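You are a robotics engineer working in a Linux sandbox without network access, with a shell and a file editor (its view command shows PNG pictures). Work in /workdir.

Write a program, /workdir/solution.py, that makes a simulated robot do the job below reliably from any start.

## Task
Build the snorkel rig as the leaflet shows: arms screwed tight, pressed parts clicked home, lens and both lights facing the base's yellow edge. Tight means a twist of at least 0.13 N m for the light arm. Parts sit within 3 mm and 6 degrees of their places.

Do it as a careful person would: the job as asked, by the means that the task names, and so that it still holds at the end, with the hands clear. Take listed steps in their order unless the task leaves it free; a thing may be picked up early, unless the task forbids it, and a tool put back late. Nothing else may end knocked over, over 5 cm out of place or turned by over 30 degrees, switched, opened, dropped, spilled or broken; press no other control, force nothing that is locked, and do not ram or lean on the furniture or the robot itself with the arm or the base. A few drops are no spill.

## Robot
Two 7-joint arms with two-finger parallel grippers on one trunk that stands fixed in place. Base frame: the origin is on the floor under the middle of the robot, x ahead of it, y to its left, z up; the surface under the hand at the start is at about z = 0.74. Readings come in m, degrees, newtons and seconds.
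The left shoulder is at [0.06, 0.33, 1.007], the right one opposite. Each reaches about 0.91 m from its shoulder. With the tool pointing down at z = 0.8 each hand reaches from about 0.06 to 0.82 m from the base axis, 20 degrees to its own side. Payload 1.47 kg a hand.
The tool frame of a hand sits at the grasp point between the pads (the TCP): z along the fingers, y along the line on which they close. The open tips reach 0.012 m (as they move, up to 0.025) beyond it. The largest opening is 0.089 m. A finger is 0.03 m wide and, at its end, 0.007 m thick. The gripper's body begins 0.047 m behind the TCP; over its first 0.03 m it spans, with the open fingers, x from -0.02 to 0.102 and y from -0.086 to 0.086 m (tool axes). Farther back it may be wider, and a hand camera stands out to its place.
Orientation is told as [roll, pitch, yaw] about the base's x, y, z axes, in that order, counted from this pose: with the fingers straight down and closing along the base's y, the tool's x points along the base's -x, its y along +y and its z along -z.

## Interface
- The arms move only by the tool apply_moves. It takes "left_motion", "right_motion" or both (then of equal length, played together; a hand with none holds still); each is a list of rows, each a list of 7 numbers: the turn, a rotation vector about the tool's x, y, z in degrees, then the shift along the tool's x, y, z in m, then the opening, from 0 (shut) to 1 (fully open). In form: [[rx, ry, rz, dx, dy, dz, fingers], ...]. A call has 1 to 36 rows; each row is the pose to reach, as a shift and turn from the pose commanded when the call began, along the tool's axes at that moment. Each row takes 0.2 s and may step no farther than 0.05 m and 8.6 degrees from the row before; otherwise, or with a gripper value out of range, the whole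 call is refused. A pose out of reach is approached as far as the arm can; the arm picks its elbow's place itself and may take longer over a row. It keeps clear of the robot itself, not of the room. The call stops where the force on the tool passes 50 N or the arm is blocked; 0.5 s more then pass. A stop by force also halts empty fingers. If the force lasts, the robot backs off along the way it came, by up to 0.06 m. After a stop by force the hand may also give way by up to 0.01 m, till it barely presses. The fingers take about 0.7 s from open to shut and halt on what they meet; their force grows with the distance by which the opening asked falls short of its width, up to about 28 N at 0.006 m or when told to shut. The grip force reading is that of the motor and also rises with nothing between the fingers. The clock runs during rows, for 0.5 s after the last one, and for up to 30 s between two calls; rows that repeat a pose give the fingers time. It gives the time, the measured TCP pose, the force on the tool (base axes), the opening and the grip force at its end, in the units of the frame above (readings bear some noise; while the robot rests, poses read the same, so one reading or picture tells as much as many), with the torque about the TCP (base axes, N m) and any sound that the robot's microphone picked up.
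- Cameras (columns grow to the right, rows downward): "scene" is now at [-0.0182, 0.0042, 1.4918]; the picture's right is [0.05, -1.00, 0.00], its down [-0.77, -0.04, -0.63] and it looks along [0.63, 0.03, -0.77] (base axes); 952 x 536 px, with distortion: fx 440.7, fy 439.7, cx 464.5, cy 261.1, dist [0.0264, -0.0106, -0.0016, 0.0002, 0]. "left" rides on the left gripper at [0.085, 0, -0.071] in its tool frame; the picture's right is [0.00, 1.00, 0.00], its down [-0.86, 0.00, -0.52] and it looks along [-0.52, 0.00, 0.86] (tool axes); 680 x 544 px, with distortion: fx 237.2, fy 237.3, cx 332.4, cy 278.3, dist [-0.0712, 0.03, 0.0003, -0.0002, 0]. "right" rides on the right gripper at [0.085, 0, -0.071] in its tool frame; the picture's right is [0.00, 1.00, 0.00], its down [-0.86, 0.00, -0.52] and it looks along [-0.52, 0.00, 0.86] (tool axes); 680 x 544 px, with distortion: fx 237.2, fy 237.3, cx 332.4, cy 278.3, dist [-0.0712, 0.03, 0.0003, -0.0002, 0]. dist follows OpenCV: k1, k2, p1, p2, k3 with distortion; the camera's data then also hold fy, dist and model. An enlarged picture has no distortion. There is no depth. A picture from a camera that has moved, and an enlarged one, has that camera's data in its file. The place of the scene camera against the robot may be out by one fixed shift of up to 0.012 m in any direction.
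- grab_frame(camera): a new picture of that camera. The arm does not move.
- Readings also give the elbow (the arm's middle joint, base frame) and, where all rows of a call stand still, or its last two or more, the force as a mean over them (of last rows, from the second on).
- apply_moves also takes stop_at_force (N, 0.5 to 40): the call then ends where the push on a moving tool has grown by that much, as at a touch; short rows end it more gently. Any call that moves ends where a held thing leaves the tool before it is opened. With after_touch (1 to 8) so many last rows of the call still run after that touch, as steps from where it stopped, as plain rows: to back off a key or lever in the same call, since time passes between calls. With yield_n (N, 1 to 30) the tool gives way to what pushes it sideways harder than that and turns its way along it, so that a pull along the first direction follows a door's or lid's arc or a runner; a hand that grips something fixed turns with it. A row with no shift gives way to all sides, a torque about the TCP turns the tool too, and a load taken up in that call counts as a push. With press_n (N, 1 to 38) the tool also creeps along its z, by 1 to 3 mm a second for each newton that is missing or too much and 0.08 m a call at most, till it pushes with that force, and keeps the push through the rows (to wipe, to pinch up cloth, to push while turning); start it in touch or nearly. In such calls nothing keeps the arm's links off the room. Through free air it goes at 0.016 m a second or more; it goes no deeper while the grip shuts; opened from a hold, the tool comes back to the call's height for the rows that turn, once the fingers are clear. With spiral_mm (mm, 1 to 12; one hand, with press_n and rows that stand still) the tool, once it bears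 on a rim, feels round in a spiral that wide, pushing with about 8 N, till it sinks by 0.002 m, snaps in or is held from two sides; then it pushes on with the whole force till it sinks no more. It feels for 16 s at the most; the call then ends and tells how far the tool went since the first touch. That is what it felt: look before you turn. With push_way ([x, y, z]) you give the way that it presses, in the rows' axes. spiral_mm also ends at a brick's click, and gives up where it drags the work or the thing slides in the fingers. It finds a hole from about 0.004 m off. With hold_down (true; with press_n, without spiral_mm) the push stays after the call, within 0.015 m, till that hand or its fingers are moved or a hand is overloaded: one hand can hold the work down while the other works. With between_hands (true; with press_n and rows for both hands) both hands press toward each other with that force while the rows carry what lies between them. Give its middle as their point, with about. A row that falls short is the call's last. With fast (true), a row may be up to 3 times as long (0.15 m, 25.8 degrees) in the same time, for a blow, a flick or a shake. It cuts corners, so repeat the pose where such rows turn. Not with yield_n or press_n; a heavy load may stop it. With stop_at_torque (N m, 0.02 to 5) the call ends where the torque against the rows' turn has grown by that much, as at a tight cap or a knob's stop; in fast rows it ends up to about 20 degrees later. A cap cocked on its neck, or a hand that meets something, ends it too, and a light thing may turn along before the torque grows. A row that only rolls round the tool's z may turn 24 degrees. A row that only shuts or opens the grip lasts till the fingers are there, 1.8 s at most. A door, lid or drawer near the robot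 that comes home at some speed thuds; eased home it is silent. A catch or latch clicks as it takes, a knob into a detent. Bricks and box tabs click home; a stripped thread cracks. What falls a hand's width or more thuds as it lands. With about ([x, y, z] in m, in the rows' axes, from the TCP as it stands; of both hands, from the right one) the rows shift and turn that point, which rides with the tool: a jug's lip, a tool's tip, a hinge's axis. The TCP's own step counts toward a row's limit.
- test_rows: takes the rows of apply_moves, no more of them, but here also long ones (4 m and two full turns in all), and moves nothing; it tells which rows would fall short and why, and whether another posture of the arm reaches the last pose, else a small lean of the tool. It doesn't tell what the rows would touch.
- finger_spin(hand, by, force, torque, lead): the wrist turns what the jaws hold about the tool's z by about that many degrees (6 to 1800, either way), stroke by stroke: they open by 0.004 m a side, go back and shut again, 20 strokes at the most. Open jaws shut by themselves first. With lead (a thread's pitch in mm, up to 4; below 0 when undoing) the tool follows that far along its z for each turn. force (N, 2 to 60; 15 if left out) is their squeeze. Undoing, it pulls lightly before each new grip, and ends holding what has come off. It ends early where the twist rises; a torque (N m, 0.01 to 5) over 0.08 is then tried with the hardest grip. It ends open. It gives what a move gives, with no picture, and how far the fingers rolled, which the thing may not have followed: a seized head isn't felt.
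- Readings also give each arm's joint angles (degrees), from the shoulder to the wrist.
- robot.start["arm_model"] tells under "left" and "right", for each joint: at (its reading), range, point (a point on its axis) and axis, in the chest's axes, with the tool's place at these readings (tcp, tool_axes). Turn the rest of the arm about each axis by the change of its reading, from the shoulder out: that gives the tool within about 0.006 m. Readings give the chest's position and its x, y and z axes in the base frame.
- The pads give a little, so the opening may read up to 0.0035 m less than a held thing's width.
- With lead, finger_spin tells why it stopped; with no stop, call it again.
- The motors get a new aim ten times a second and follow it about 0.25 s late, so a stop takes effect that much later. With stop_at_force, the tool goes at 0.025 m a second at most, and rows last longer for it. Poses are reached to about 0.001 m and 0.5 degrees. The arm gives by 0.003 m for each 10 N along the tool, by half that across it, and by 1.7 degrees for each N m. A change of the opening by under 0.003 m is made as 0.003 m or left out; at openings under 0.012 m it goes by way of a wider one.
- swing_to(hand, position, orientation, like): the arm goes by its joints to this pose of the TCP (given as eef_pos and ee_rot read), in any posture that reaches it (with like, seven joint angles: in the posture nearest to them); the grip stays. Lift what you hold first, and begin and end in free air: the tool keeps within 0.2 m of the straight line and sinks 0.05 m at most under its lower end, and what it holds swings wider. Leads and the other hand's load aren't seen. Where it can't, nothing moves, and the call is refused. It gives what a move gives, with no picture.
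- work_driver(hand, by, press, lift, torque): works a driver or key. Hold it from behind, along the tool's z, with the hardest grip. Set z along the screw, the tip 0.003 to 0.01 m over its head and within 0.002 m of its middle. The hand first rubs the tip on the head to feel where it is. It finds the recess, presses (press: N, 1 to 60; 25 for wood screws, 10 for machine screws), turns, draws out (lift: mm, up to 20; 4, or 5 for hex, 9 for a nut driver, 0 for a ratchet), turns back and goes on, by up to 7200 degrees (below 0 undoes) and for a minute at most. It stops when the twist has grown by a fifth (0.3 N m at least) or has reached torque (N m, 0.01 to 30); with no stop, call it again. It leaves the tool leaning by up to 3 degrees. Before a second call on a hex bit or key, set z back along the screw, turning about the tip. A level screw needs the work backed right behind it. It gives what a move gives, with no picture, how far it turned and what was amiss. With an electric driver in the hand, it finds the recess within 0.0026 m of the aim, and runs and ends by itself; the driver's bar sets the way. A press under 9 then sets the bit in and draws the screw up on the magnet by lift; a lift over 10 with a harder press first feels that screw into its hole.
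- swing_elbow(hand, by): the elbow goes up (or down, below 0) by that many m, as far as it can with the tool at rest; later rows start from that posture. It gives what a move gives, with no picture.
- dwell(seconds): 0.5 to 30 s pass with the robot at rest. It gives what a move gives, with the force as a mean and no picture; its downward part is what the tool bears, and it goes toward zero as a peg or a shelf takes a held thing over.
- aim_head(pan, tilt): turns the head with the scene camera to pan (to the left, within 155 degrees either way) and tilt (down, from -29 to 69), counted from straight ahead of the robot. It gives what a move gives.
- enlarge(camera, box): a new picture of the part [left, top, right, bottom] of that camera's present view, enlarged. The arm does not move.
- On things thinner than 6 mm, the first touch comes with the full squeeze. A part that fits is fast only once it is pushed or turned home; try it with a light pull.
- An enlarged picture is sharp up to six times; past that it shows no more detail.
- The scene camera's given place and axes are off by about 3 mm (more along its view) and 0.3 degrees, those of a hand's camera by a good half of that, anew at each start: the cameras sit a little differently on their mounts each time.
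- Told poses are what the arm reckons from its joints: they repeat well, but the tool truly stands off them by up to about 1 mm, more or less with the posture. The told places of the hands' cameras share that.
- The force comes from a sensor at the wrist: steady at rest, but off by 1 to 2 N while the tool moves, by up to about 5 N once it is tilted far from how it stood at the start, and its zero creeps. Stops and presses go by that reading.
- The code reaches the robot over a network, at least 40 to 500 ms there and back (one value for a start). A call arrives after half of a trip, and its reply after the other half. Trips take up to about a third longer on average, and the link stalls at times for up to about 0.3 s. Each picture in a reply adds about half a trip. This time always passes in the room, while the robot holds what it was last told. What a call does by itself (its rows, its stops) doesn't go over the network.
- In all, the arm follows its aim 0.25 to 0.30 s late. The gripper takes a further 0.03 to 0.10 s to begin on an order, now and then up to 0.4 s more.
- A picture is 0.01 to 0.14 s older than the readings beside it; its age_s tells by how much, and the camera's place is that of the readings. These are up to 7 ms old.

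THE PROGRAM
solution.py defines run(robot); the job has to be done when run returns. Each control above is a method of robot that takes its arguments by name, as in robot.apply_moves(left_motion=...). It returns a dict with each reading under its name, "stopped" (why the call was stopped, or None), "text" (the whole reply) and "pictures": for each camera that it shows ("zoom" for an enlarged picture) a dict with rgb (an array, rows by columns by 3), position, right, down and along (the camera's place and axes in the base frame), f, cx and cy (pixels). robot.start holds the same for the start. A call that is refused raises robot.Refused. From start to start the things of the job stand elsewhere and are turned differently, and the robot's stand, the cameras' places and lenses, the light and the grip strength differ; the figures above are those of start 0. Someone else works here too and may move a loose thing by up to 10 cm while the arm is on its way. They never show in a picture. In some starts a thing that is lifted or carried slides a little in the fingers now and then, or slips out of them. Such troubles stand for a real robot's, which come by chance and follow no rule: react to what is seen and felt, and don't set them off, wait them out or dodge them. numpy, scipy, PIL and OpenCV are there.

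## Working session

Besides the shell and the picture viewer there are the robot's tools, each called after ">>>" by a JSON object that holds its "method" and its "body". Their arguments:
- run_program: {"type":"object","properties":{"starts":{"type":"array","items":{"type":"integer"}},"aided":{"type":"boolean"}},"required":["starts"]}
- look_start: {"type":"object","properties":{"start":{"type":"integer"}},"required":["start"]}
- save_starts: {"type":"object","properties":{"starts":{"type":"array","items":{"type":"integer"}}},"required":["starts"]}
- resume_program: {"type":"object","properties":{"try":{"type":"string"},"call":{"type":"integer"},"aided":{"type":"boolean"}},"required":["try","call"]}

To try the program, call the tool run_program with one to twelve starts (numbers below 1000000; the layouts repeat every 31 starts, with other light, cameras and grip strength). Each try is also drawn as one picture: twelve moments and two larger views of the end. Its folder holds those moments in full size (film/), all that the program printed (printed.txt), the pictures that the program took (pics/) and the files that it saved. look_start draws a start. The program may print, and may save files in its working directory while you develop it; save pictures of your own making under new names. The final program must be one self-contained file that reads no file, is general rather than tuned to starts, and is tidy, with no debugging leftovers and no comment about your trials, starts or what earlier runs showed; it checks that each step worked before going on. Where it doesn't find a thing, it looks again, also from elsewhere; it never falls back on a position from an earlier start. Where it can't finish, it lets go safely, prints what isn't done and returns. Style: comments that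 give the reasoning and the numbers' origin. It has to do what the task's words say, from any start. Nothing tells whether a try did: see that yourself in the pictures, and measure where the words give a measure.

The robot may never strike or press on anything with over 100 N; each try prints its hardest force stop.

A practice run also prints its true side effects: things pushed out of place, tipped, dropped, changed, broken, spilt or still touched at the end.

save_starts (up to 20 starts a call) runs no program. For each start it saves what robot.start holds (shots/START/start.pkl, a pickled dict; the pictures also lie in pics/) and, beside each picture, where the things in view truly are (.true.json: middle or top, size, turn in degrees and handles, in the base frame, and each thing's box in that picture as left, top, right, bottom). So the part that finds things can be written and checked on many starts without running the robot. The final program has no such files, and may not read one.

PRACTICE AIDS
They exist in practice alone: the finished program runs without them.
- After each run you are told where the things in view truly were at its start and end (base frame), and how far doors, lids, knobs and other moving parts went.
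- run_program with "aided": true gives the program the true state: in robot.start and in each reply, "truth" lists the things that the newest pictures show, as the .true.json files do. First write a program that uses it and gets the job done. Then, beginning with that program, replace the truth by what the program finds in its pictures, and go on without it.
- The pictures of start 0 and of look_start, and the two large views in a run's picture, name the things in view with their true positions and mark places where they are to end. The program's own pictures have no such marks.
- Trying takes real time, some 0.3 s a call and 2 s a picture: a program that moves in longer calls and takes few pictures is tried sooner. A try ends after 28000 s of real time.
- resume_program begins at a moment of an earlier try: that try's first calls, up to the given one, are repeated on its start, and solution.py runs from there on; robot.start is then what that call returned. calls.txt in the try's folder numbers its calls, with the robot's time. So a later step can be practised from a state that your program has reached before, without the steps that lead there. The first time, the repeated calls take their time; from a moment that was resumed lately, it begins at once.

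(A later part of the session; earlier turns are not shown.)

```bash
cd /workdir && cat dev/pmodels.py dev/core.py dev/mkexp.py dev/exp_common.py dev/bundle.py dev/fit1.py
```

```text
COLOUR_INDEX={c:i for i,c in enumerate('table black orange blue purple teal green red yellow white clear steel wood'.split())}
P0=dict(
 base=dict(L=125,W=40,h=10,b=1.5,yl=70,y0=-41.5,y1=-35,yz0=3,yz=11,pr=5,ph=100,tr=4,th=114,tc=1.2,px=100,cx=44,cy=19.7,cw=4,ch=16,g0=-32.5,g1=16,cb=0.7,cyo=0),
 housing=dict(L=43,W=19,h=42,w=3.3,b=0.7,d0=23.7,d1=26.5,dh=39,fl=3,hx=-9,ho=21.7,hi=18.8,hr=15.2,hy=-31.8,s0=-23.2,s1=-28.9,hh=29,hb=0.6,hf=3,rr=14,rz=22,ry=-23.2),
 camera=dict(L=31,y0=-13,y1=15,h=52,b=2,bx=20,by=1,br=4.5,bh=52.4,lx=0,lz=21,lr=11,ly=-15),
 cartridge=dict(L=6,W=14.5,h=52,b=1),
 filter=dict(L=18,W=2.5,h=37,b=0.7,tl=11,tw=2.5,th=68,f=5),
 stand=dict(L=35,W=25,h=16,b=0.5),
 lid=dict(L=46.5,W=22.5,h=25,b=1.5,pl=20,pw=11,ph=26,pb=0.5),
 level=dict(r=13,h=17,c=1,ri=11),
 float=dict(r=23,h=42,c=1,ri=8.5,ci=1.5),
 grip=dict(r=15,h=85,c=0.6,ri=5.8),
 bar=dict(L=116,W=14,h=8,b=0.7,hr=6,pr=4,ph=17,pc=0.8,px=100),
 arm=dict(nr=13,nh=16,nc=0.5,r=7,h=104,pr=4.5,ph=114,pc=1),
 light=dict(r=15,z=29,yb=31,yf=-31,c=3,br=16,b0=-28,b1=-15,sr=10,sy=-3,hr=4.7,sc=0.5),
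)
def mk(name,p,step=2.0):
    g=type('P',(),p); s=Shape(step)
    if name=='base':
        s.box((-g.L,g.L),(-g.W,g.W),(0,g.h),'black',g.b); s.box((-g.yl,g.yl),(g.y0,g.y1),(g.yz0,g.yz),'yellow',0.3)
        for x in(-g.px,g.px):
            s.rod(g.pr,(g.h,g.ph),'steel',(x,0,0)); s.rod(g.tr,(g.ph,g.th),'steel',(x,0,0),chamfer=g.tc)
        X=g.cx+g.cw; o=g.cyo
        s.box((-X,X),(o+g.cy,o+g.cy+g.cw),(g.h-2,g.ch),'steel',g.cb)
        for a in((-X,g.g0),(g.g1,X)): s.box(a,(o-g.cy-g.cw,o-g.cy),(g.h-2,g.ch),'steel',g.cb)
        for a in(-1,1): s.box((a*g.cx,a*X),(o-g.cy,o+g.cy),(g.h-2,g.ch),'steel',g.cb)
    if name=='housing':
        for a in(-1,1):
            s.box((-g.L,g.L),(a*g.W,a*(g.W-g.w)),(0,g.h),'clear',g.b); s.box((a*g.L,a*(g.L-g.w)),(-g.W+g.w,g.W-g.w),(0,g.h),'clear',g.b)
            s.box((g.hx+a*g.ho,g.hx+a*g.hi),(g.hy,-g.W),(0,g.hh),'black',g.hb)
            s.box((g.hx+a*g.hr,g.hx+a*g.hi),(g.hy,g.s1),(0,g.hh),'black',g.hb); s.box((g.hx+a*g.hr,g.hx+a*g.hi),(g.s0,-g.W),(0,g.hh),'black',g.hb)
        s.box((g.d0,g.d1),(-g.W+g.w,g.W-g.w),(g.fl,g.dh),'clear',g.b)
        s.box((g.hx-g.hi,g.hx+g.hi),(g.hy,-g.W),(0,g.hf),'black',g.hb)
        s.rod(g.rr,(g.ry,-g.W),'black',(g.hx,0,g.rz),1)
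    if name=='camera':
        s.box((-g.L,g.L),(g.y0,g.y1),(0,g.h),'white',g.b); s.rod(g.br,(g.h-1,g.bh),'red',(g.bx,g.by,0)); s.rod(g.lr,(g.ly,g.y0+1),'black',(g.lx,0,g.lz),1)
    if name in('cartridge','stand'): s.box((-g.L,g.L),(-g.W,g.W),(0,g.h),'purple',g.b)
    if name=='filter':
        s.box((-g.L,g.L),(-g.W,g.W),(g.h-g.f,g.h),'red',g.b); s.box((-g.tl,g.tl),(-g.tw,g.tw),(g.h-1,g.th),'red',g.b)
        for a in(-1,1): s.box((a*g.L,a*(g.L-g.f)),(-g.W,g.W),(10,g.h-g.f),'red',g.b)
    if name=='lid':
        s.box((-g.L,g.L),(-g.W,g.W),(0,g.h),'teal',g.b); s.box((-g.pl,g.pl),(-g.pw,g.pw),(g.h-1,g.ph),'black',g.pb)
    if name=='level': s.turned([(0,0),(g.r,0),(g.r,g.h-g.c),(g.r-g.c,g.h),(g.ri,g.h),(0,g.h)],'green')
    if name=='float': s.turned([(0,0),(g.r-g.c,0),(g.r,g.c),(g.r,g.h-g.c),(g.r-g.c,g.h),(g.ri+g.ci,g.h),(g.ri,g.h-g.ci),(0,g.h-g.ci)],'orange')
    if name=='grip': s.turned([(0,0),(g.r,0),(g.r,g.h-g.c),(g.r-g.c,g.h),(g.ri,g.h),(0,g.h)],'blue')
    if name=='bar':
        s.box((-g.L,g.L),(-g.W,g.W),(0,g.h),'steel',g.b); s.rod(g.pr,(g.h,g.ph),'steel',chamfer=g.pc)
        for x in(-g.px,g.px): s.turned([(0,g.h),(g.hr,g.h),(g.hr,g.h+.02),(0,g.h+.02)],None,(x,0,0))
    if name=='arm':
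        s.rod(g.nr,(0,g.nh),'steel',chamfer=g.nc); s.rod(g.r,(g.nh,g.h),'black'); s.rod(g.pr,(g.h,g.ph),'steel',chamfer=g.pc)
    if name=='light':
        s.rod(g.r,(g.yf,g.yb),'yellow',(0,0,g.z),1,chamfer=g.c); s.rod(g.br,(g.b0,g.b1),'black',(0,0,g.z),1)
        s.turned([(0,0),(g.hr,0),(g.sr-g.sc,0),(g.sr,g.sc),(g.sr,g.z-8),(0,g.z-8)],'black',(0,g.sy,0))
    return s.done()
import glob,os
_root=os.path.dirname(os.path.dirname(os.path.abspath(__file__)))
def source(upto='99'):
    return '\n\n'.join(open(f).read().rstrip('\n')+'\n' for f in sorted(glob.glob(_root+'/src/*.py')) if os.path.basename(f)[:2]<=upto)
import sys; sys.path.insert(0,'/workdir/dev')
import core
extra=''.join(open(f).read()+'\n' for f in sys.argv[2:])
open('/workdir/solution.py','w').write(core.source(sys.argv[1])+'\n'+extra)
import pickle
from PIL import Image
LOG=open('log.txt','w')
def say(*a):
    print(*a,file=LOG,flush=True)
def brief(h):
    r=h.reply
    keys=[k for k in r if not k.startswith(('left','right','chest','head','truth','pictures','text','clock','stopped'))]
    return f"t={r.get('clock')} p={np.round(h.pose[:3,3]*1e3,1)} rot={r[h.name+'_ee_rot']} F={h.force} T={h.torque} open={h.opening} ff={r[h.name+'_finger_force']} stop={r['stopped']} {[(k,r[k]) for k in keys]}"
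def zoom_at(robot,cam,view,P,rad):
    u=view.project(np.array([P]))[0]; w=max(view.focal[0]*rad/view.depth(np.array(P)),46)
    box=np.clip([u[0]-w*1.25,u[1]-w,u[0]+w*1.25,u[1]+w],0,[*view.size,*view.size])
    return robot.enlarge(camera=cam,box=[int(b) for b in box])['pictures']['zoom']
from scipy.spatial import cKDTree
from PIL import Image, ImageDraw
def overlay(view,things,gain=1.5,up=1):
    im=Image.fromarray((view.rgb*float(gain)).clip(0,255).astype('uint8')).resize(tuple(view.size*up),Image.BICUBIC); d=ImageDraw.Draw(im)
    for i,(s,T) in enumerate(things):
        p,a,w,o=view.edges_of(s,T,[*things[:i],*things[i+1:]])
        for (u,v),oo in zip((view.project(p)+.5)*up-.5,o):
            d.ellipse([u-1,v-1,u+1,v+1],fill=(0,255,255) if oo.any() else (255,0,255))
    return np.asarray(im)
def bundle(obs,objs,params,mounts,reaches,fixed=(),psig=1.5,fk=0.25,verbose=True,P00=None):
    """obs: list of (view,cam,objname); objs: name->dict(model,T,known)"""
    pn=[(m,k) for m in sorted(set(o['model'] for o in objs.values())) for k in params[m] if (m,k) not in fixed and (m,'*') not in fixed]
    P00=P00 or {m:dict(p) for m,p in params.items()}
    on=list(objs); cn=list(mounts); N=len(pn)+6*len(on)+6*len(cn)+3*len(obs)
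    oo=len(pn); co=oo+6*len(on); vo=co+6*len(cn)
    for o in objs.values(): o.setdefault('prior',o['T'].copy())
    shift=np.zeros((len(obs),3))
    for reach in reaches:
        shapes={m:mk(m,params[m]) for m in set(o['model'] for o in objs.values())}
        pert={(m,k):mk(m,{**params[m],k:params[m][k]+0.01}) for m,k in pn}
        Js,ms,ws=[],[],[]; stats=[]
        for vi,(v,cam,name) in enumerate(obs):
            v.remount(mounts[cam]); v.pose[:3,3]+=shift[vi]; o=objs[name]; s=shapes[o['model']]; T=o['T']
            p,a,w,_=v.edges_of(s,T,o.get('others',()))
            if len(p)<6: continue
            ac,miss,clear=v.measure(p,a,reach*MM)
            J=np.zeros((len(p),N)); eye=carry(inverse(T),v.eye)
            e0=s.edges(eye)[0]; idx=cKDTree(e0).query(carry(inverse(T),p))[1]
            for j,(m,k) in enumerate(pn):
                if m!=o['model']: continue
                e1=pert[m,k].edges(eye)[0]
                d=(e1[idx] if len(e1)==len(e0) else e1[cKDTree(e1).query(e0[idx])[1]])-e0[idx]
                dd=((d@T[:3,:3].T)*ac).sum(1)/0.01; J[:,j]=np.where(np.abs(dd)<5e-3,dd,0)
            ab=carry(o['prior'],s.middle); i=oo+6*on.index(name); J[:,i:i+6]=np.c_[np.cross(p-ab,ac),ac]
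            i=co+6*cn.index(cam); J[:,i:i+6]=-np.c_[np.cross(p-v.eye,ac)@v.pose[:3,:3],ac@v.pose[:3,:3]]
            J[:,vo+3*vi:vo+3*vi+3]=-ac
            Js.append(J); ms.append(miss); ws.append(w*clear*min(1,100/w.sum())/max(0.1e-3,0.4*v.metres_per_pixel(p.mean(0)))**2)
            stats.append(round(float(np.average((clear>0)*np.exp(-(miss/0.35e-3)**2),weights=w)),2))
        J,miss,w0=np.vstack(Js),np.concatenate(ms),np.concatenate(ws)
        K=np.zeros((N,N)); drift=np.zeros(N)
        for j,(m,k) in enumerate(pn): K[j,j]=1/psig**2; drift[j]=params[m][k]-P00[m][k]
        for i,n in enumerate(on):
            o=objs[n]; i=oo+6*i; K[i:i+6,i:i+6]=o['known']; drift[i:i+6]=offset_from(o['T'],o['prior'],carry(o['prior'],shapes[o['model']].middle))
        for i,c in enumerate(cn):
            i=co+6*i; K[i:i+6,i:i+6]=stiffness(0.2,2) if c!='scene' else stiffness(0.4,8); drift[i:i+6]=offset_from(mounts[c],np.eye(4),np.zeros(3))
        K[vo:,vo:]=np.eye(N-vo)/(fk*1e-3)**2; drift[vo:]=shift.ravel()
        d=np.zeros(N)
        for _ in range(4):
            w=w0/(1+((miss-J@d)/(0.35*reach*MM))**2)**2
            Hh=J.T@(J*w[:,None])+K; d=np.linalg.solve(Hh,J.T@(w*miss)-K@drift)
        for j,(m,k) in enumerate(pn): params[m][k]=float(params[m][k]+np.clip(d[j],-reach,reach))
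        for m,k in pn:
            if k in('b','cb','hb','pb','c','tc','pc','nc','sc','ci'): params[m][k]=max(params[m][k],0.05)
        for i,n in enumerate(on):
            o=objs[n]; o['T']=nudged(o['T'],d[oo+6*i:oo+6*i+6],carry(o['prior'],shapes[o['model']].middle))
        for i,c in enumerate(cn): mounts[c]=mounts[c]@nudged(np.eye(4),d[co+6*i:co+6*i+6],np.zeros(3))
        shift+=d[vo:].reshape(-1,3)
    for vi,(v,cam,name) in enumerate(obs): v.remount(mounts[cam]); v.pose[:3,3]+=shift[vi]
    if verbose:
        sd=np.sqrt(np.diag(np.linalg.inv(Hh)))
        print('met',stats)
        for m in sorted(set(m for m,k in pn)): print(m,' '.join(f"{k}={params[m][k]:.2f}{'?' if sd[j]>0.3 else ''}" for j,(mm,k) in enumerate(pn) if mm==m))
        for c in cn: x=offset_from(mounts[c],np.eye(4),np.zeros(3)); print(c,np.degrees(x[:3]).round(2),(x[3:]*1e3).round(2))
        for n,o in objs.items(): print(n,o['T'][:3,3].round(4),round(yaw_of(o['T']),2),round(lean_of(o['T']),2),end=' | ')
        print('\nshift rms',(shift.std(0)*1e3).round(2))
import sys; sys.path.insert(0,'/workdir/dev')
import core,pickle,copy
exec(core.source('20')); exec(open('dev/pmodels.py').read()); exec(open('dev/bundle.py').read())
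from mont import mont
log=pickle.load(open('runs/006_start1/log.pkl','rb'))
flat=stiffness([0.01,0.01,3],[3,3,0.02])
objs=dict(
 base=dict(model='base',T=upright(0.548,-0.07,0.74,-90),known=flat),
 housing=dict(model='housing',T=upright(0.465,-0.323,0.74,125)@pose((0,0.0063,0)),known=flat),
 camera=dict(model='camera',T=upright(0.378,-0.163,0.74,-53),known=flat),
 cart=dict(model='cartridge',T=upright(0.447,-0.514,0.74,-69),known=flat),
 level=dict(model='level',T=upright(0.542,-0.505,0.74,0),known=flat),
 filter=dict(model='filter',T=upright(0.626,-0.331,0.746,-84),known=flat),
 lid=dict(model='lid',T=upright(0.718,-0.256,0.74,87),known=flat),
 float=dict(model='float',T=upright(0.615,-0.414,0.74,0),known=flat),
)
obs=[(View(l['pic']),l['hand'],{'post':'base'}.get(l['name'],l['name'])) for l in log if {'post':'base'}.get(l['name'],l['name']) in objs]
params=copy.deepcopy(P0); mounts={'right':np.eye(4)}
bundle(obs,objs,params,mounts,[4,3,2,1.5,1],fixed=[(m,'*') for m in P0])
bundle(obs,objs,params,mounts,[2,1.5,1.5,1,1,0.7,0.7,0.5,0.5,0.4,0.4],fixed=[('camera','y1'),('camera','h'),('cartridge','h'),('float','h'),('level','h'),('housing','h')])
pickle.dump((params,mounts,objs),open('dev/fit1.pkl','wb'))
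ims=[overlay(v,[(mk(objs[n]['model'],params[objs[n]['model']]),objs[n]['T'])]) for v,c,n in obs]
mont([ims[i] for i in (2,3,5,6,8,12,14,17,19,20,24,25)],'pics/m.png',cols=4,w=480,gain=1)
```

View /workdir/start0/pics/000_scene.png

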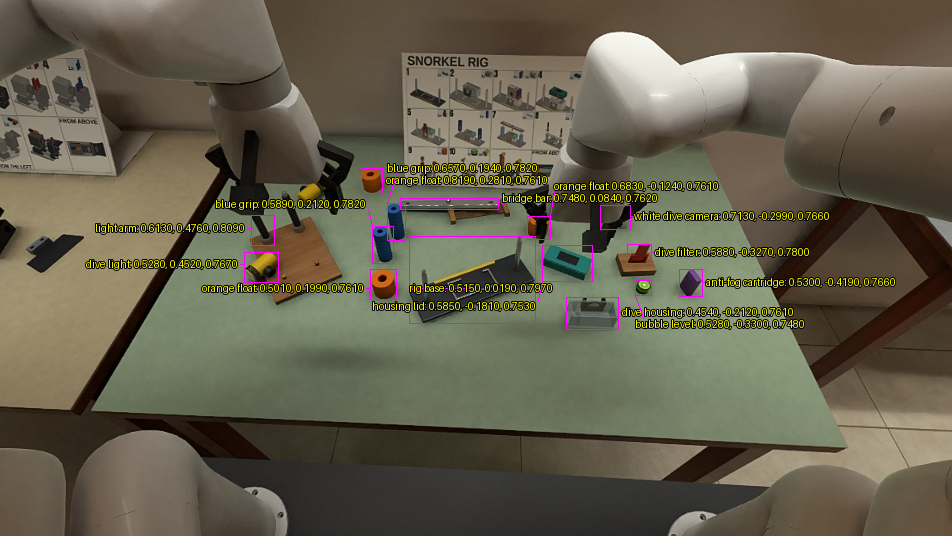

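```bash
cd /workdir && ls pics runs/002_start1 runs/002_start1/pics runs/003_start1/pics runs/005_start1/pics | head -120; cat dev/mont.py dev/ortho.py; cat dev/exp1.py | head -80
```

```text
pics:
leaf.png
m.png
ma.png
mb.png
mont0.png
mont1.png

runs/002_start1:
pics

runs/002_start1/pics:
000_left.json
000_left.png
000_right.json
000_right.png
000_scene.json
000_scene.png

runs/003_start1/pics:
000_left.json
000_left.png
000_right.json
000_right.png
000_scene.json
000_scene.png
004_scene.json
004_scene.png
005_zoom.json
005_zoom.png
006_zoom.json
006_zoom.png
007_zoom.json
007_zoom.png
008_zoom.json
008_zoom.png
009_zoom.json
009_zoom.png
010_zoom.json
010_zoom.png
011_zoom.json
011_zoom.png
012_zoom.json
012_zoom.png

runs/005_start1/pics:
000_left.json
000_left.png
000_right.json
000_right.png
000_scene.json
000_scene.png
004_zoom.json
004_zoom.png
import sys,pickle,numpy as np
from PIL import Image, ImageDraw
def mont(ims,out,cols=2,w=680,gain=1.3,labels=None):
    h=int(w*0.8); rows=(len(ims)+cols-1)//cols
    W=Image.new('RGB',(cols*w,rows*h))
    for i,a in enumerate(ims):
        im=Image.fromarray((np.asarray(a)[...,:3].astype(float)*gain).clip(0,255).astype('uint8')); im.thumbnail((w,h),Image.LANCZOS)
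        ImageDraw.Draw(im).text((4,4),str(labels[i] if labels else i),fill=(255,255,0))
        W.paste(im,((i%cols)*w,(i//cols)*h))
    W.save(out)
if __name__=='__main__':
    log=pickle.load(open(sys.argv[1],'rb')); idx=eval(sys.argv[2]); idx=list(idx)
    mont([log[i]['pic']['rgb'] for i in idx],'pics/m.png',cols=int(sys.argv[3]) if len(sys.argv)>3 else 2,labels=idx,gain=1.5)
import numpy as np, cv2
from PIL import Image, ImageDraw
def proj(pic,P,delta=None):
    Rc=np.array([pic['right'],pic['down'],pic['along']]); q=(P-pic['position'])@Rc.T
    if delta is not None:
        q=(q-delta[:3,3])@delta[:3,:3]
    return np.stack([pic['f']*q[...,0]/q[...,2]+pic['cx'],pic['f']*q[...,1]/q[...,2]+pic['cy']],-1)
def ortho(pic,T,plane,level,ra,rb,delta=None,s=8,gain=1.6,grid=5,gamma=1.0):
    """plane: 'z','y','x'; ra, rb ranges in mm"""
    a,b=np.meshgrid(np.arange(ra[0],ra[1],1/s),np.arange(rb[1],rb[0],-1/s))
    l=np.full_like(a,level)
    P={'z':np.stack([a,b,l],-1),'y':np.stack([a,l,b],-1),'x':np.stack([l,a,b],-1)}[plane]*1e-3
    uv=proj(pic,P@T[:3,:3].T+T[:3,3],delta).astype('float32')
    im=cv2.remap(pic['rgb'],uv[...,0],uv[...,1],cv2.INTER_CUBIC)
    im=Image.fromarray((255*((im.astype(float)*gain/255).clip(0,1))**gamma).astype('uint8')); d=ImageDraw.Draw(im)
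    for x in range(int(np.ceil(ra[0]/grid))*grid,int(ra[1])+1,grid):
        for y in range(int(np.ceil(rb[0]/grid))*grid,int(rb[1])+1,grid):
            u,v=(x-ra[0])*s,(rb[1]-y)*s; d.line([u-2,v,u+2,v],fill=(255,0,255)); d.line([u,v-2,u,v+2],fill=(255,0,255))
        if x%(2*grid)==0: d.text(((x-ra[0])*s-6,0),str(x),fill=(255,255,0))
    for y in range(int(np.ceil(rb[0]/grid))*grid,int(rb[1])+1,grid):
        if y%(2*grid)==0: d.text((0,(rb[1]-y)*s-5),str(y),fill=(255,255,0))
    return im
def sheet(ims,out,maxw=1900):
    x=y=h=0; pos=[]
    for im in ims:
        if x+im.width>maxw: x=0; y+=h+4; h=0
        pos.append((x,y)); x+=im.width+4; h=max(h,im.height)
    W=Image.new('RGB',(max(p[0]+i.width for p,i in zip(pos,ims)),y+h))
    for p,im in zip(pos,ims): W.paste(im,p)
    W.save(out)
def run(robot):
    L,R=Hand(robot,'left'),Hand(robot,'right'); out={}
    L.swing(pose((0.30,0.48,1.1),tool_axes(60)),like=[40,-50,-40,120,-30,100,-120]); say(brief(L),L.joints,L.reply['left_elbow'])
    R.move(pose((0.40,-0.2,1.05),tool_axes(-60))); say(brief(R))
    scene=View(robot.start['pictures']['scene'])
    # fine moves
    goal=R.aim.copy()
    for d in ([0,0,0],[0,0,0],[.3,0,0],[.3,0,0],[0,.3,0],[-.5,0,0],[0,-.5,0],[1,1,0],[-1,-1,0],[0,0,-5],[0,0,-5],[0,0,5]):
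        R.move(shifted(R.aim,np.array(d)*MM)); say(d,np.round((R.pose[:3,3]-R.aim[:3,3])*1e3,2),np.round(np.degrees(offset_from(R.pose,R.aim,np.zeros(3))[:3]),2),R.reply['clock'])
    P=np.array([0.40,-0.02,1.05]); v=unit(P-scene.eye); z=unit(np.cross(v,[-1,0,0])); z*=np.sign(z[1]); 
    out['g']=[]
    for name,x in (('yz',-v),('xz',unit(np.cross(z,v)))):
        T=pose(P,np.c_[x,np.cross(z,x),z])
        try: R.swing(T)
        except robot.Refused as e: say('refused',e); continue
        say(name,brief(R),R.joints)
        for w in ((0.089,0.06,0.04,0.02,0.0) if name=='yz' else (0.0,0.089)):
            R.fingers=w/WIDEST; R.read(robot.apply_moves(right_motion=[[0,0,0,0,0,0,R.fingers]])); say(w,brief(R))
            out['g'].append(dict(name=name,w=R.opening,T=R.pose,pic=zoom_at(robot,'scene',scene,carry(R.pose,[0.02,0,-0.08]),0.13),tip=zoom_at(robot,'scene',scene,carry(R.pose,[0,0,-0.01]),0.06)))
    R.swing(pose((0.40,-0.2,1.0),tool_axes(-90)),like=[20,-5,-10,125,0,60,-60]); say(brief(R),R.joints)
    out['f']=[]
    for w in (0.089,0.05,0.02,0.0):
        R.set_opening(w); out['f'].append(dict(w=R.opening,T=R.pose,pic=robot.enlarge(camera='right',box=[150,240,520,500])['pictures']['zoom']))
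    pickle.dump(out,open('out.pkl','wb'))
    # table touch with shut fingers
    R.move(pose((0.30,-0.25,0.79),tool_axes(-90))); R.move(pose((0.30,-0.25,0.75),tool_axes(-90)),stop_at_force=3); say('touch shut',brief(R))
    R.move(shifted(R.aim,[0,0,.03])); say('up',brief(R))
    for w in (0.03,0.06,0.089):
        R.set_opening(w); R.move(pose((0.30,-0.25,0.74),tool_axes(-90)),stop_at_force=3); say('touch',brief(R)); R.move(shifted(R.aim,[0,0,.03])); say('up',brief(R))
    # weigh the base by its middle
    b=[t for t in robot.start['truth'] if t['name']=='rig base'][0]; B=upright(*b['centre'][:2],0.74,b['yaw'])@pose((0,0.001,0))
    R.move(pose((0.30,-0.25,0.95),tool_axes(-90)))
    G=B@pose((0.1,0,0.11),tool_axes(0)); say(R.roll(G))
    R.set_opening(0.04); R.move(shifted(G,[0,0,0.1])); 
    b=[t for t in robot.grab_frame(camera='right')['truth'] if t['name']=='rig base'][0]; say(b)
    R.move(G,stop_at_force=5); R.set_opening(0); say('grip',brief(R))
    R.read(robot.dwell(seconds=1)); say(brief(R))
    for k in range(4):
        R.move(R.aim@pose((0,0,0),turn(UP,3))); R.read(robot.dwell(seconds=0.5)); say('twist',brief(R))
    for k in range(4):
        R.move(R.aim@pose((0,0,0),turn(UP,-3))); say('twist',brief(R))
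    for k in range(3):
        R.move(shifted(R.aim,[0,0.004,0])); say('drag',brief(R))
    for k in range(3):
        R.move(shifted(R.aim,[0,0,0.015])); R.read(robot.dwell(seconds=1)); say('lift',brief(R))
    robot.grab_frame(camera='scene')
    R.move(shifted(R.aim,[-0.08,0,0]))
    R.move(shifted(R.aim,[0,0,-0.06]),stop_at_force=5); say(brief(R)); R.set_opening(0.04); R.move(shifted(R.aim,[0,0,0.1]))
```

View /workdir/pics/leaf.png

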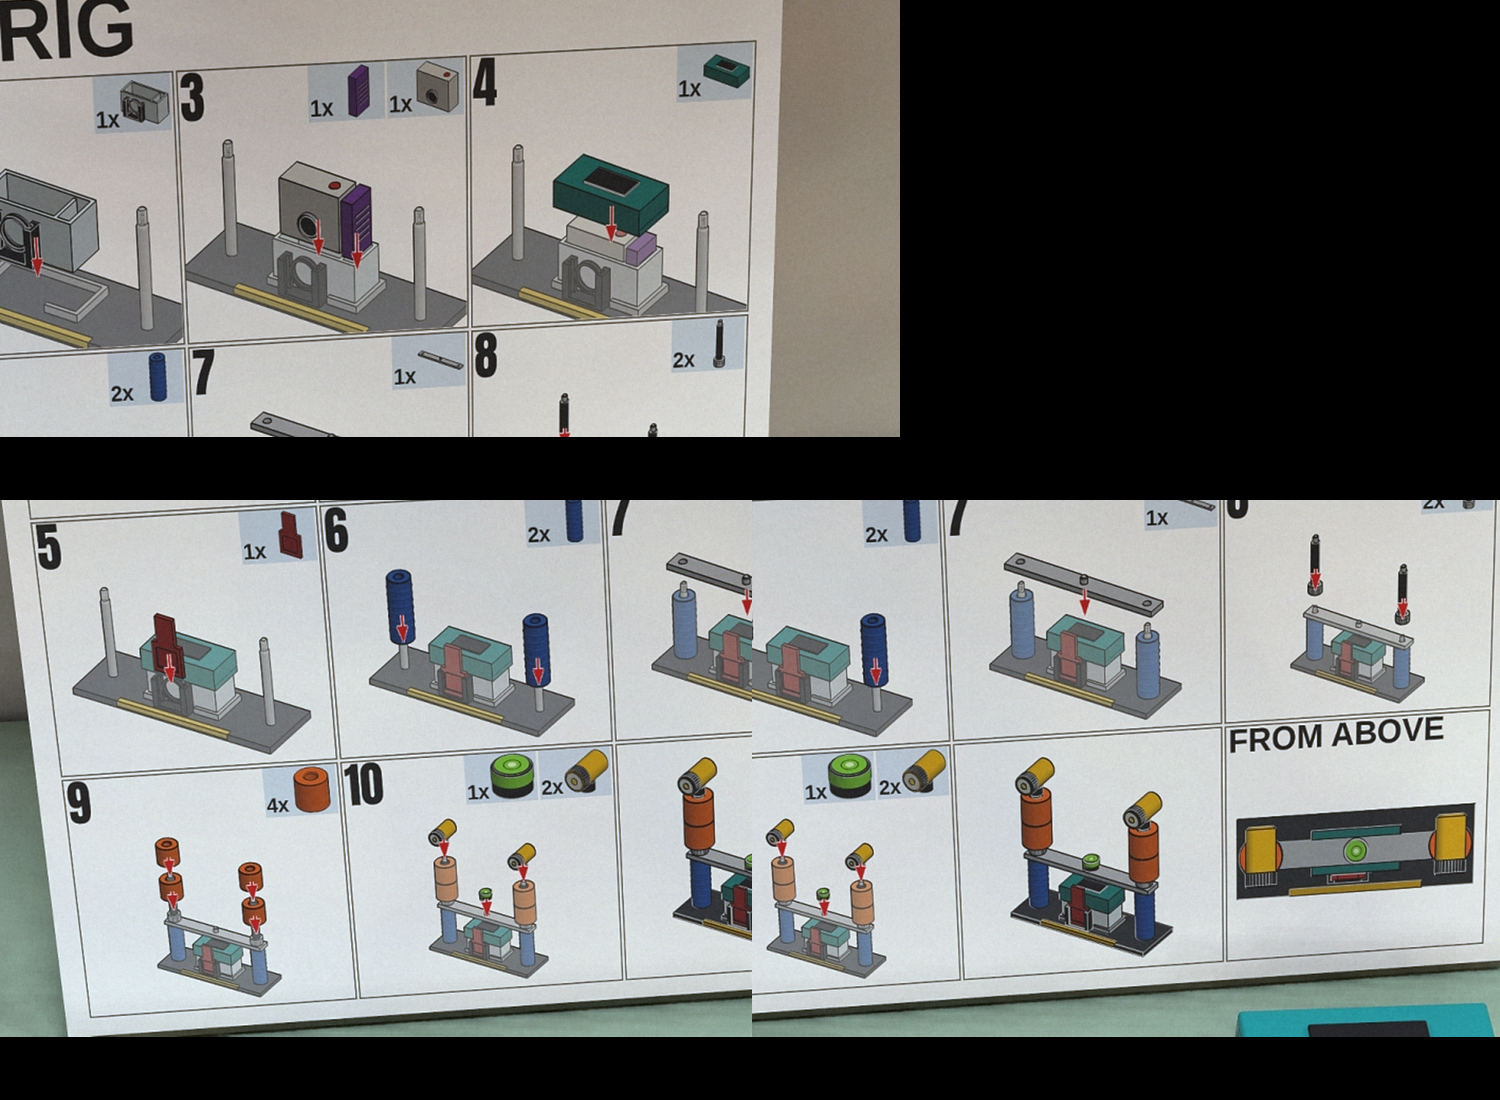

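```bash
cd /workdir && python3 dev/mont.py runs/006_start1/log.pkl "[17,18,26,27,28,29,30,31,32]" 3 && python3 -c "
import pickle
s=pickle.load(open('shots/1/start.pkl','rb')); print(s.keys()); print(s['arm_model'])
import json
for t in json.load(open('shots/1/pics/000_scene.true.json'))['things'] if isinstance(json.load(open('shots/1/pics/000_scene.true.json')),dict) else json.load(open('shots/1/pics/000_scene.true.json')): print(t)
" 
```

```text
dict_keys(['stopped', 'text', 'clock', 'left_eef_pos', 'left_ee_rot', 'left_wrist_force', 'left_wrist_torque', 'left_opening', 'left_finger_force', 'left_joint angles', 'left_elbow', 'right_eef_pos', 'right_ee_rot', 'right_wrist_force', 'right_wrist_torque', 'right_opening', 'right_finger_force', 'right_joint angles', 'right_elbow', 'chest position', 'chest axes', 'head pan, tilt', 'pictures', 'arm_model'])
{'left': {'at': [39.71, -14.76, -14.13, 119.2, -3.68, 75.14, -152.97], 'range': [[-175.0, 175.0], [-116.0, 118.0], [-175.0, 175.0], [-3.0, 181.0], [-175.0, 175.0], [-95.0, 178.0], [-175.0, 175.0]], 'point': [[0.06, 0.33, 0.0], [0.06, 0.33, 0.0], [0.0026, 0.3777, 0.2833], [0.0486, 0.3561, 0.2963], [0.3636, 0.2014, 0.2834], [0.3636, 0.2014, 0.2834], [0.4314, 0.1669, 0.1864]], 'axis': [[0.0, 0.0, -1.0], [0.6389, 0.7693, 0.0], [0.196, -0.1628, -0.967], [0.438, 0.8968, -0.0622], [-0.8615, 0.4385, 0.256], [0.4536, 0.8912, -0.0002], [-0.0004, 0.0004, 1.0]], 'slides': [False, False, False, False, False, False, False], 'tcp': [0.4314, 0.1668, 0.0366], 'tool_axes': [[-1.0, -0.001, -0.0004], [-0.001, 1.0, -0.0004], [0.0004, -0.0004, -1.0]]}, 'right': {'at': [80.38, -31.71, -46.37, 119.28, -22.5, 84.22, -138.99], 'range': [[-175.0, 175.0], [-116.0, 118.0], [-175.0, 175.0], [-3.0, 181.0], [-175.0, 175.0], [-95.0, 178.0], [-175.0, 175.0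]], 'point': [[0.06, -0.33, 0.0], [0.06, -0.33, 0.0], [0.0343, -0.4818, 0.2493], [0.0769, -0.4578, 0.2683], [0.3589, -0.2519, 0.3054], [0.3589, -0.2519, 0.3054], [0.4164, -0.202, 0.2085]], 'axis': [[0.0, 0.0, 1.0], [-0.9859, 0.1671, 0.0], [-0.0878, -0.5182, 0.8507], [-0.5774, 0.7224, 0.3805], [0.751, 0.6527, -0.0997], [-0.656, 0.7547, -0.0004], [0.001, 0.0003, -1.0]], 'slides': [False, False, False, False, False, False, False], 'tcp': [0.4165, -0.202, 0.0587], 'tool_axes': [[-1.0, 0.0002, -0.001], [0.0002, 1.0, 0.0003], [0.001, 0.0003, -1.0]]}}
{'name': 'rig base', 'centre': [0.547, -0.07, 0.797], 'size': [0.25, 0.082, 0.114], 'yaw': -90.0, 'tilt': 0, 'foot_top_z': [0.74, 0.854], 'box': [414, 220, 515, 271]}
{'name': 'white dive camera', 'centre': [0.378, -0.163, 0.766], 'size': [0.062, 0.03, 0.052], 'yaw': -53.0, 'tilt': 0, 'foot_top_z': [0.74, 0.792], 'box': [498, 287, 527, 320]}
{'name': 'anti-fog cartridge', 'centre': [0.447, -0.514, 0.766], 'size': [0.012, 0.029, 0.052], 'yaw': -69.0, 'tilt': 0, 'foot_top_z': [0.74, 0.792], 'box': [643, 255, 664, 278]}
{'name': 'dive filter', 'centre': [0.626, -0.331, 0.78], 'size': [0.036, 0.005, 0.068], 'yaw': -84.0, 'tilt': 0, 'foot_top_z': [0.746, 0.814], 'box': [551, 204, 567, 222]}
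{'name': 'bridge bar', 'centre': [0.66, -0.045, 0.759], 'size': [0.232, 0.028, 0.017], 'yaw': -108.0, 'tilt': 6, 'foot_top_z': [0.74, 0.778], 'box': [407, 206, 493, 233]}
{'name': 'blue grip', 'centre': [0.687, 0.133, 0.782], 'size': [0.03, 0.03, 0.085], 'yaw': 78.0, 'tilt': 0, 'foot_top_z': [0.74, 0.825], 'box': [374, 193, 390, 224]}
{'name': 'orange float', 'centre': [0.797, 0.161, 0.761], 'size': [0.046, 0.046, 0.042], 'yaw': -73.0, 'tilt': 0, 'foot_top_z': [0.74, 0.782], 'box': [367, 177, 384, 198]}
{'name': 'orange float', 'centre': [0.43, -0.021, 0.761], 'size': [0.046, 0.046, 0.042], 'yaw': 152.0, 'tilt': 0, 'foot_top_z': [0.74, 0.782], 'box': [437, 278, 458, 304]}
{'name': 'blue grip', 'centre': [0.429, 0.085, 0.782], 'size': [0.03, 0.03, 0.085], 'yaw': 15.0, 'tilt': 0, 'foot_top_z': [0.74, 0.825], 'box': [391, 274, 409, 306]}
{'name': 'orange float', 'centre': [0.675, -0.489, 0.761], 'size': [0.046, 0.046, 0.042], 'yaw': 4.0, 'tilt': 0, 'foot_top_z': [0.74, 0.782], 'box': [599, 191, 620, 213]}
{'name': 'orange float', 'centre': [0.615, -0.414, 0.761], 'size': [0.046, 0.046, 0.042], 'yaw': 152.0, 'tilt': 0, 'foot_top_z': [0.74, 0.782], 'box': [579, 208, 601, 231]}
{'name': 'dive housing', 'centre': [0.465, -0.323, 0.761], 'size': [0.086, 0.051, 0.042], 'yaw': 125.0, 'tilt': 0, 'foot_top_z': [0.74, 0.782], 'box': [554, 251, 593, 289]}
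{'name': 'housing lid', 'centre': [0.718, -0.256, 0.753], 'size': [0.093, 0.045, 0.026], 'yaw': 87.0, 'tilt': 0, 'foot_top_z': [0.74, 0.766], 'box': [506, 191, 541, 209]}
{'name': 'bubble level', 'centre': [0.542, -0.505, 0.748], 'size': [0.026, 0.026, 0.017], 'yaw': -178.0, 'tilt': 0, 'foot_top_z': [0.74, 0.757], 'box': [625, 235, 638, 247]}
{'name': 'light arm', 'centre': [0.638, 0.313, 0.809], 'size': [0.026, 0.026, 0.114], 'yaw': -104.0, 'tilt': 0, 'foot_top_z': [0.752, 0.866], 'box': [305, 225, 319, 240]}
{'name': 'dive light', 'centre': [0.544, 0.379, 0.765], 'size': [0.032, 0.062, 0.045], 'yaw': 109.0, 'tilt': 89, 'foot_top_z': [0.739, 0.79], 'box': [262, 250, 292, 273]}
```

View /workdir/pics/m.png

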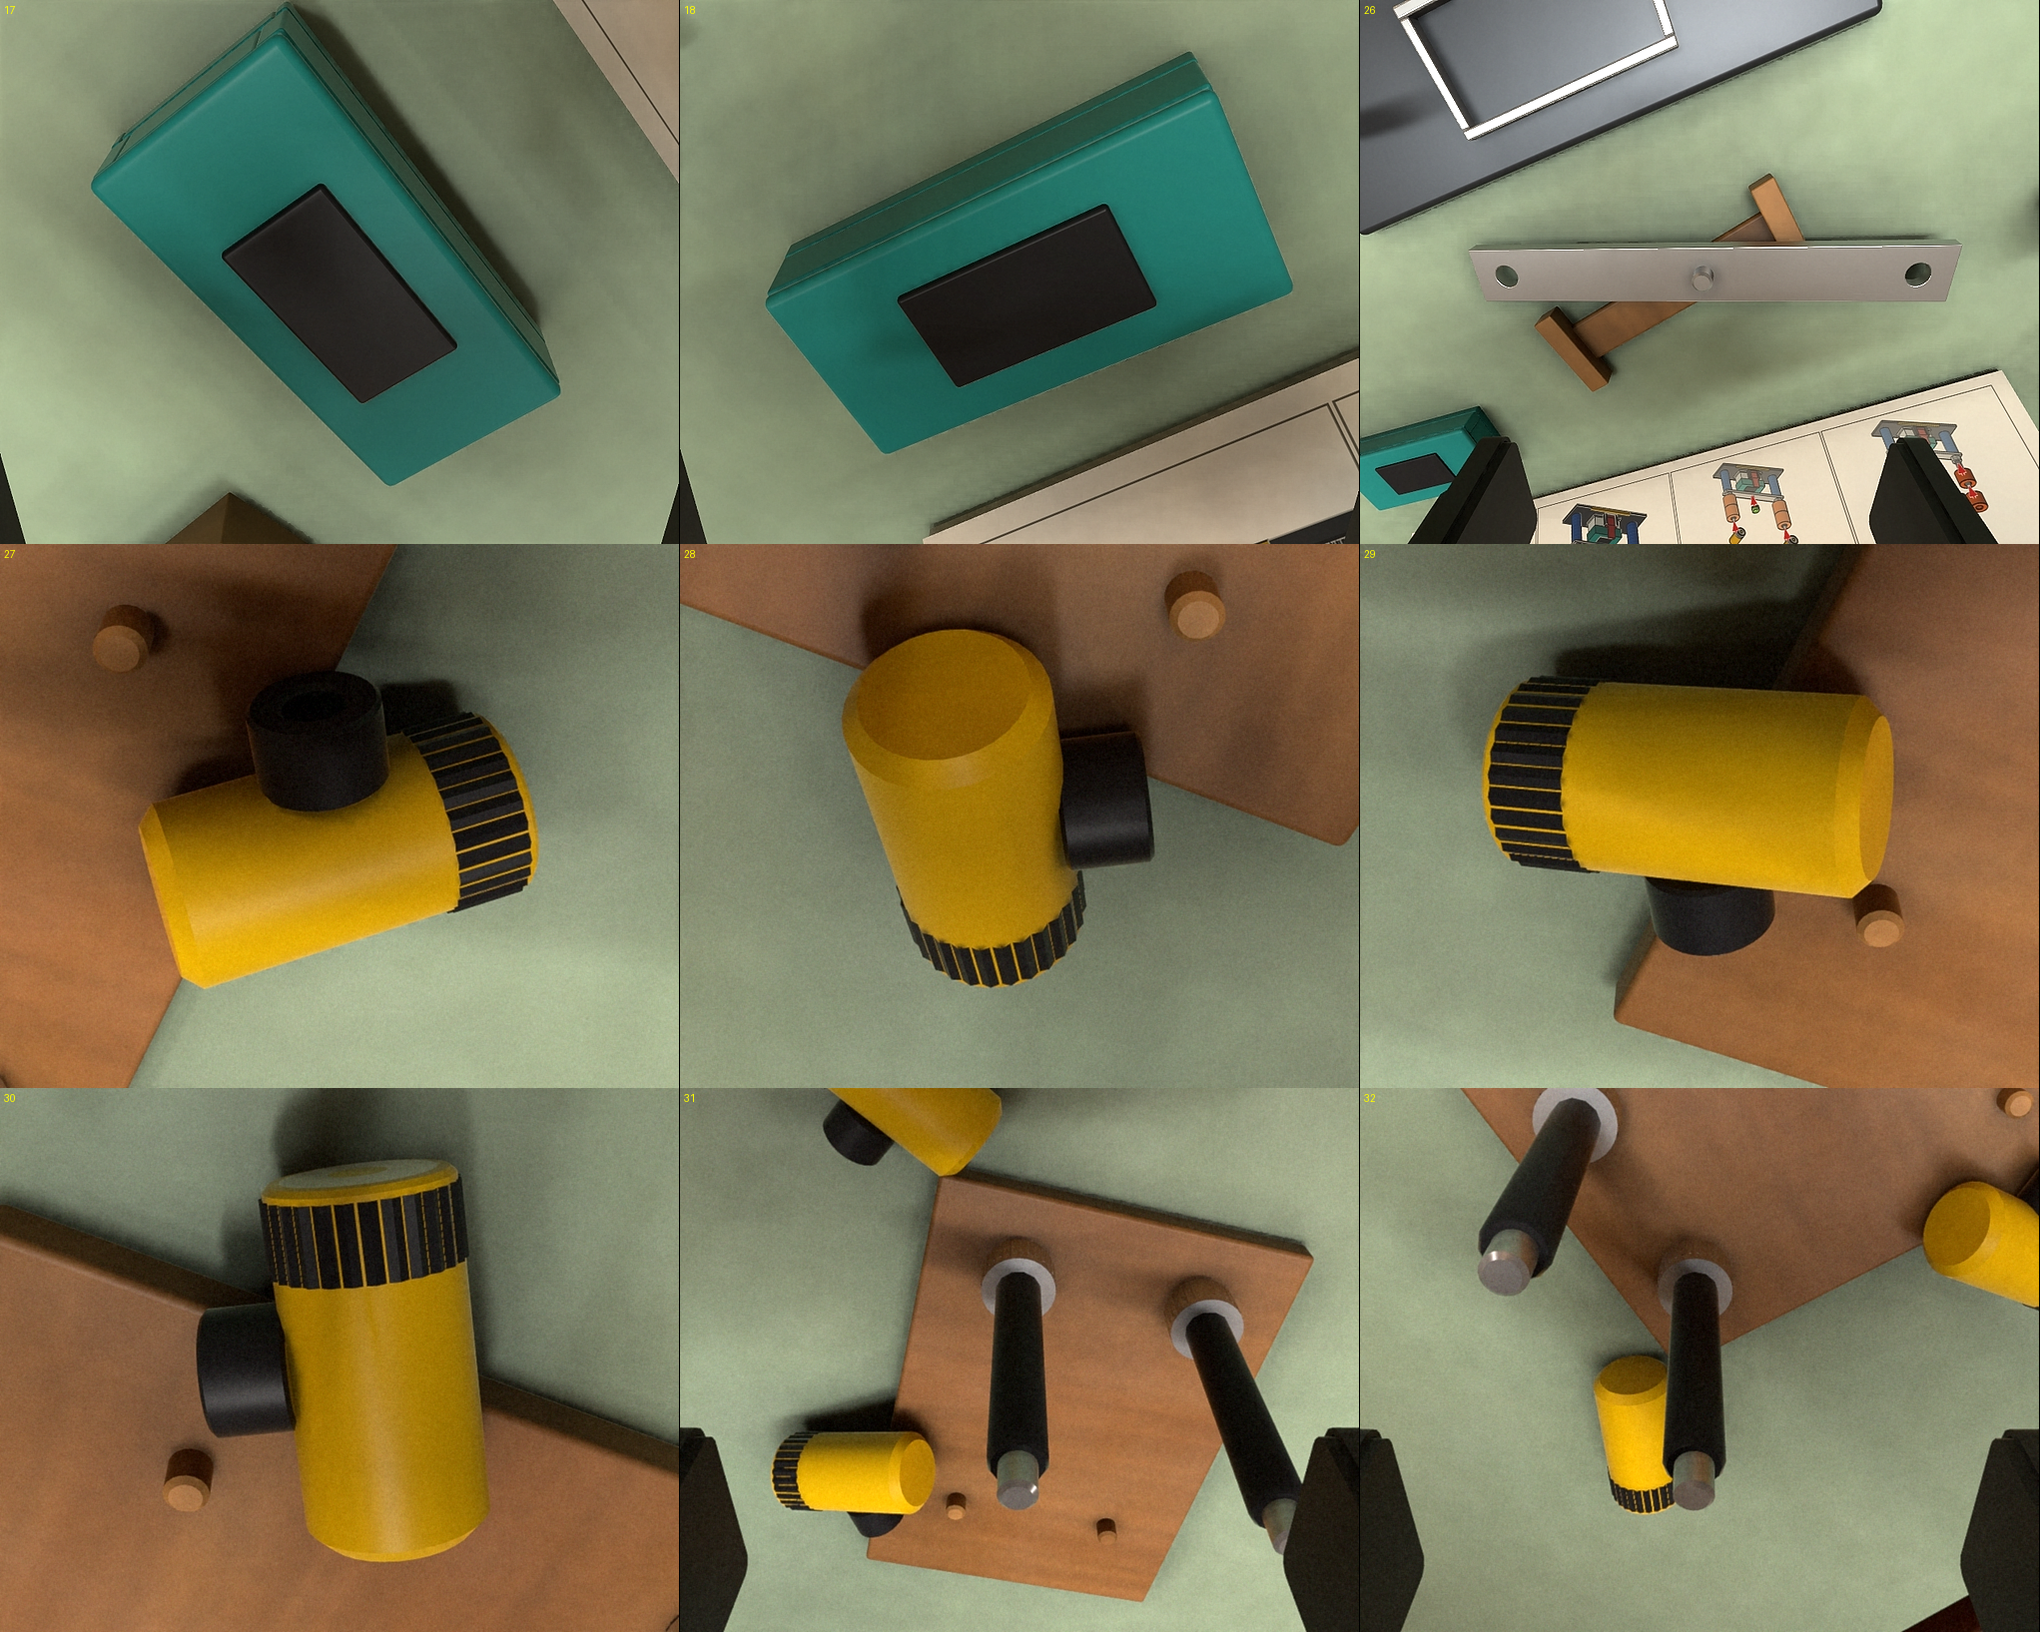

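```bash
cd /workdir && cat > dev/reach0.py <<'E'
import json,numpy as np,glob
for s in range(20):
    th={}
    for f in glob.glob(f'shots/{s}/pics/*.true.json'):
        j=json.load(open(f)); j=j['things'] if isinstance(j,dict) else j
        for t in j: th[(t['name'],tuple(t['centre']))]=t
    b=[t for t in th.values() if t['name']=='rig base']
    if not b: print(s,'no base'); continue
    b=b[0]; c=np.array(b['centre'][:2]); a=np.radians(b['yaw']); u=np.array([np.cos(a),np.sin(a)])
    d=lambda p:(round(np.hypot(p[0]-.06,p[1]-.33),2),round(np.hypot(p[0]-.06,p[1]+.33),2))
    print(s,c,b['yaw'],'mid',*d(c),'| p-',*d(c-.1*u),'| p+',*d(c+.1*u),'| light',[(d(t['centre'])[0],t['tilt'],t['yaw']) for t in th.values() if t['name']=='dive light'],'arm',[d(t['centre'])[0] for t in th.values() if t['name']=='light arm'])
E
python3 dev/reach0.py | sed 's/np.float64//g'; python3 -c "
import pickle
s=pickle.load(open('/workdir/runs/007_start7/survey.pkl','rb')); print(type(s), s.keys() if isinstance(s,dict) else len(s))
for k,v in s.items(): print(k,type(v), (len(v), [ (kk, getattr(vv,'shape',None)) for kk,vv in v[0].items()]) if isinstance(v,list) else list(v))
"
```

```text
0 [0.515 0.019] 117.0 mid 0.55 0.57 | p- 0.64 0.56 | p+ 0.47 0.6 | light [((0.48), 80, -121.0)] arm [(0.57)]
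1 [ 0.547 -0.07 ] -90.0 mid 0.63 0.55 | p- 0.57 0.61 | p+ 0.7 0.51 | light [((0.49), 89, 109.0)] arm [(0.58)]
2 [0.61  0.059] -87.0 mid 0.61 0.67 | p- 0.57 0.73 | p+ 0.67 0.63 | light [((0.57), 80, -126.0)] arm [(0.64)]
3 [0.465 0.172] 178.0 mid 0.43 0.65 | p- 0.53 0.71 | p+ 0.34 0.59 | light [((0.62), 80, -146.0)] arm [(0.7)]
4 [ 0.589 -0.044] -92.0 mid 0.65 0.6 | p- 0.6 0.66 | p+ 0.71 0.56 | light [((0.37), 54, 101.0)] arm [(0.52)]
5 [ 0.452 -0.114] -179.0 mid 0.59 0.45 | p- 0.66 0.54 | p+ 0.53 0.36 | light [((0.4), 80, -171.0)] arm [(0.63)]
6 [0.428 0.1  ] 169.0 mid 0.43 0.57 | p- 0.53 0.62 | p+ 0.34 0.52 | light [((0.48), 80, -91.0)] arm [(0.57)]
7 [0.616 0.158] -102.0 mid 0.58 0.74 | p- 0.58 0.82 | p+ 0.6 0.66 | light [((0.56), 101, 14.0)] arm [(0.69)]
8 [0.433 0.017] -169.0 mid 0.49 0.51 | p- 0.56 0.6 | p+ 0.43 0.43 | light [((0.44), 80, -119.0)] arm [(0.52)]
9 [ 0.52 -0.24] 172.0 mid 0.73 0.47 | p- 0.81 0.56 | p+ 0.66 0.38 | light [((0.57), 64, 165.0)] arm [(0.66)]
10 [ 0.466 -0.015] 58.0 mid 0.53 0.51 | p- 0.56 0.42 | p+ 0.53 0.61 | light [((0.29), 80, -140.0)] arm [(0.49)]
11 [ 0.568 -0.046] -95.0 mid 0.63 0.58 | p- 0.59 0.64 | p+ 0.69 0.53 | light [((0.42), 80, -40.0)] arm [(0.59)]
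12 [0.491 0.064] 9.0 mid 0.51 0.58 | p- 0.44 0.5 | p+ 0.59 0.67 | light [((0.56), 80, -179.0)] arm [(0.49)]
13 [ 0.63  -0.092] -80.0 mid 0.71 0.62 | p- 0.64 0.65 | p+ 0.78 0.6 | light [((0.41), 80, 170.0)] arm [(0.64)]
14 [ 0.584 -0.136] -7.0 mid 0.7 0.56 | p- 0.62 0.47 | p+ 0.79 0.65 | light [((0.37), 80, 103.0)] arm [(0.62)]
15 [ 0.574 -0.098] -92.0 mid 0.67 0.56 | p- 0.61 0.61 | p+ 0.73 0.53 | light [((0.49), 59, 174.0)] arm [(0.66)]
16 [0.494 0.044] 128.0 mid 0.52 0.57 | p- 0.62 0.58 | p+ 0.43 0.59 | light [((0.55), 80, -156.0)] arm [(0.6)]
17 [ 0.485 -0.008] -93.0 mid 0.54 0.53 | p- 0.49 0.6 | p+ 0.61 0.47 | light [((0.58), 80, 121.0)] arm [(0.64)]
18 [0.36  0.086] -105.0 mid 0.39 0.51 | p- 0.36 0.61 | p+ 0.44 0.42 | light [((0.48), 80, 96.0)] arm [(0.6)]
19 [0.43  0.045] 96.0 mid 0.47 0.53 | p- 0.54 0.47 | p+ 0.4 0.6 | light [((0.61), 80, -165.0)] arm [(0.46)]
<class 'dict'> dict_keys(['read', 'wide', 'truth', 'tiles', 'left', 'right'])
read <class 'dict'> ['stopped', 'text', 'clock', 'left_eef_pos', 'left_ee_rot', 'left_wrist_force', 'left_wrist_torque', 'left_opening', 'left_finger_force', 'left_joint angles', 'left_elbow', 'right_eef_pos', 'right_ee_rot', 'right_wrist_force', 'right_wrist_torque', 'right_opening', 'right_finger_force', 'right_joint angles', 'right_elbow', 'chest position', 'chest axes', 'head pan, tilt', 'truth']
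wide <class 'dict'> ['position', 'right', 'down', 'along', 'f', 'cx', 'cy', 'fy', 'dist', 'model', 'age_s', 'rgb']
truth <class 'list'> (32, [('name', None), ('centre', None), ('size', None), ('yaw', None), ('tilt', None), ('foot_top_z', None)])
tiles <class 'list'> (4, [('position', (3,)), ('right', (3,)), ('down', (3,)), ('along', (3,)), ('f', None), ('cx', None), ('cy', None), ('age_s', None), ('rgb', (537, 952, 3))])
left <class 'dict'> ['position', 'right', 'down', 'along', 'f', 'cx', 'cy', 'fy', 'dist', 'model', 'age_s', 'rgb']
right <class 'dict'> ['position', 'right', 'down', 'along', 'f', 'cx', 'cy', 'fy', 'dist', 'model', 'age_s', 'rgb']
```

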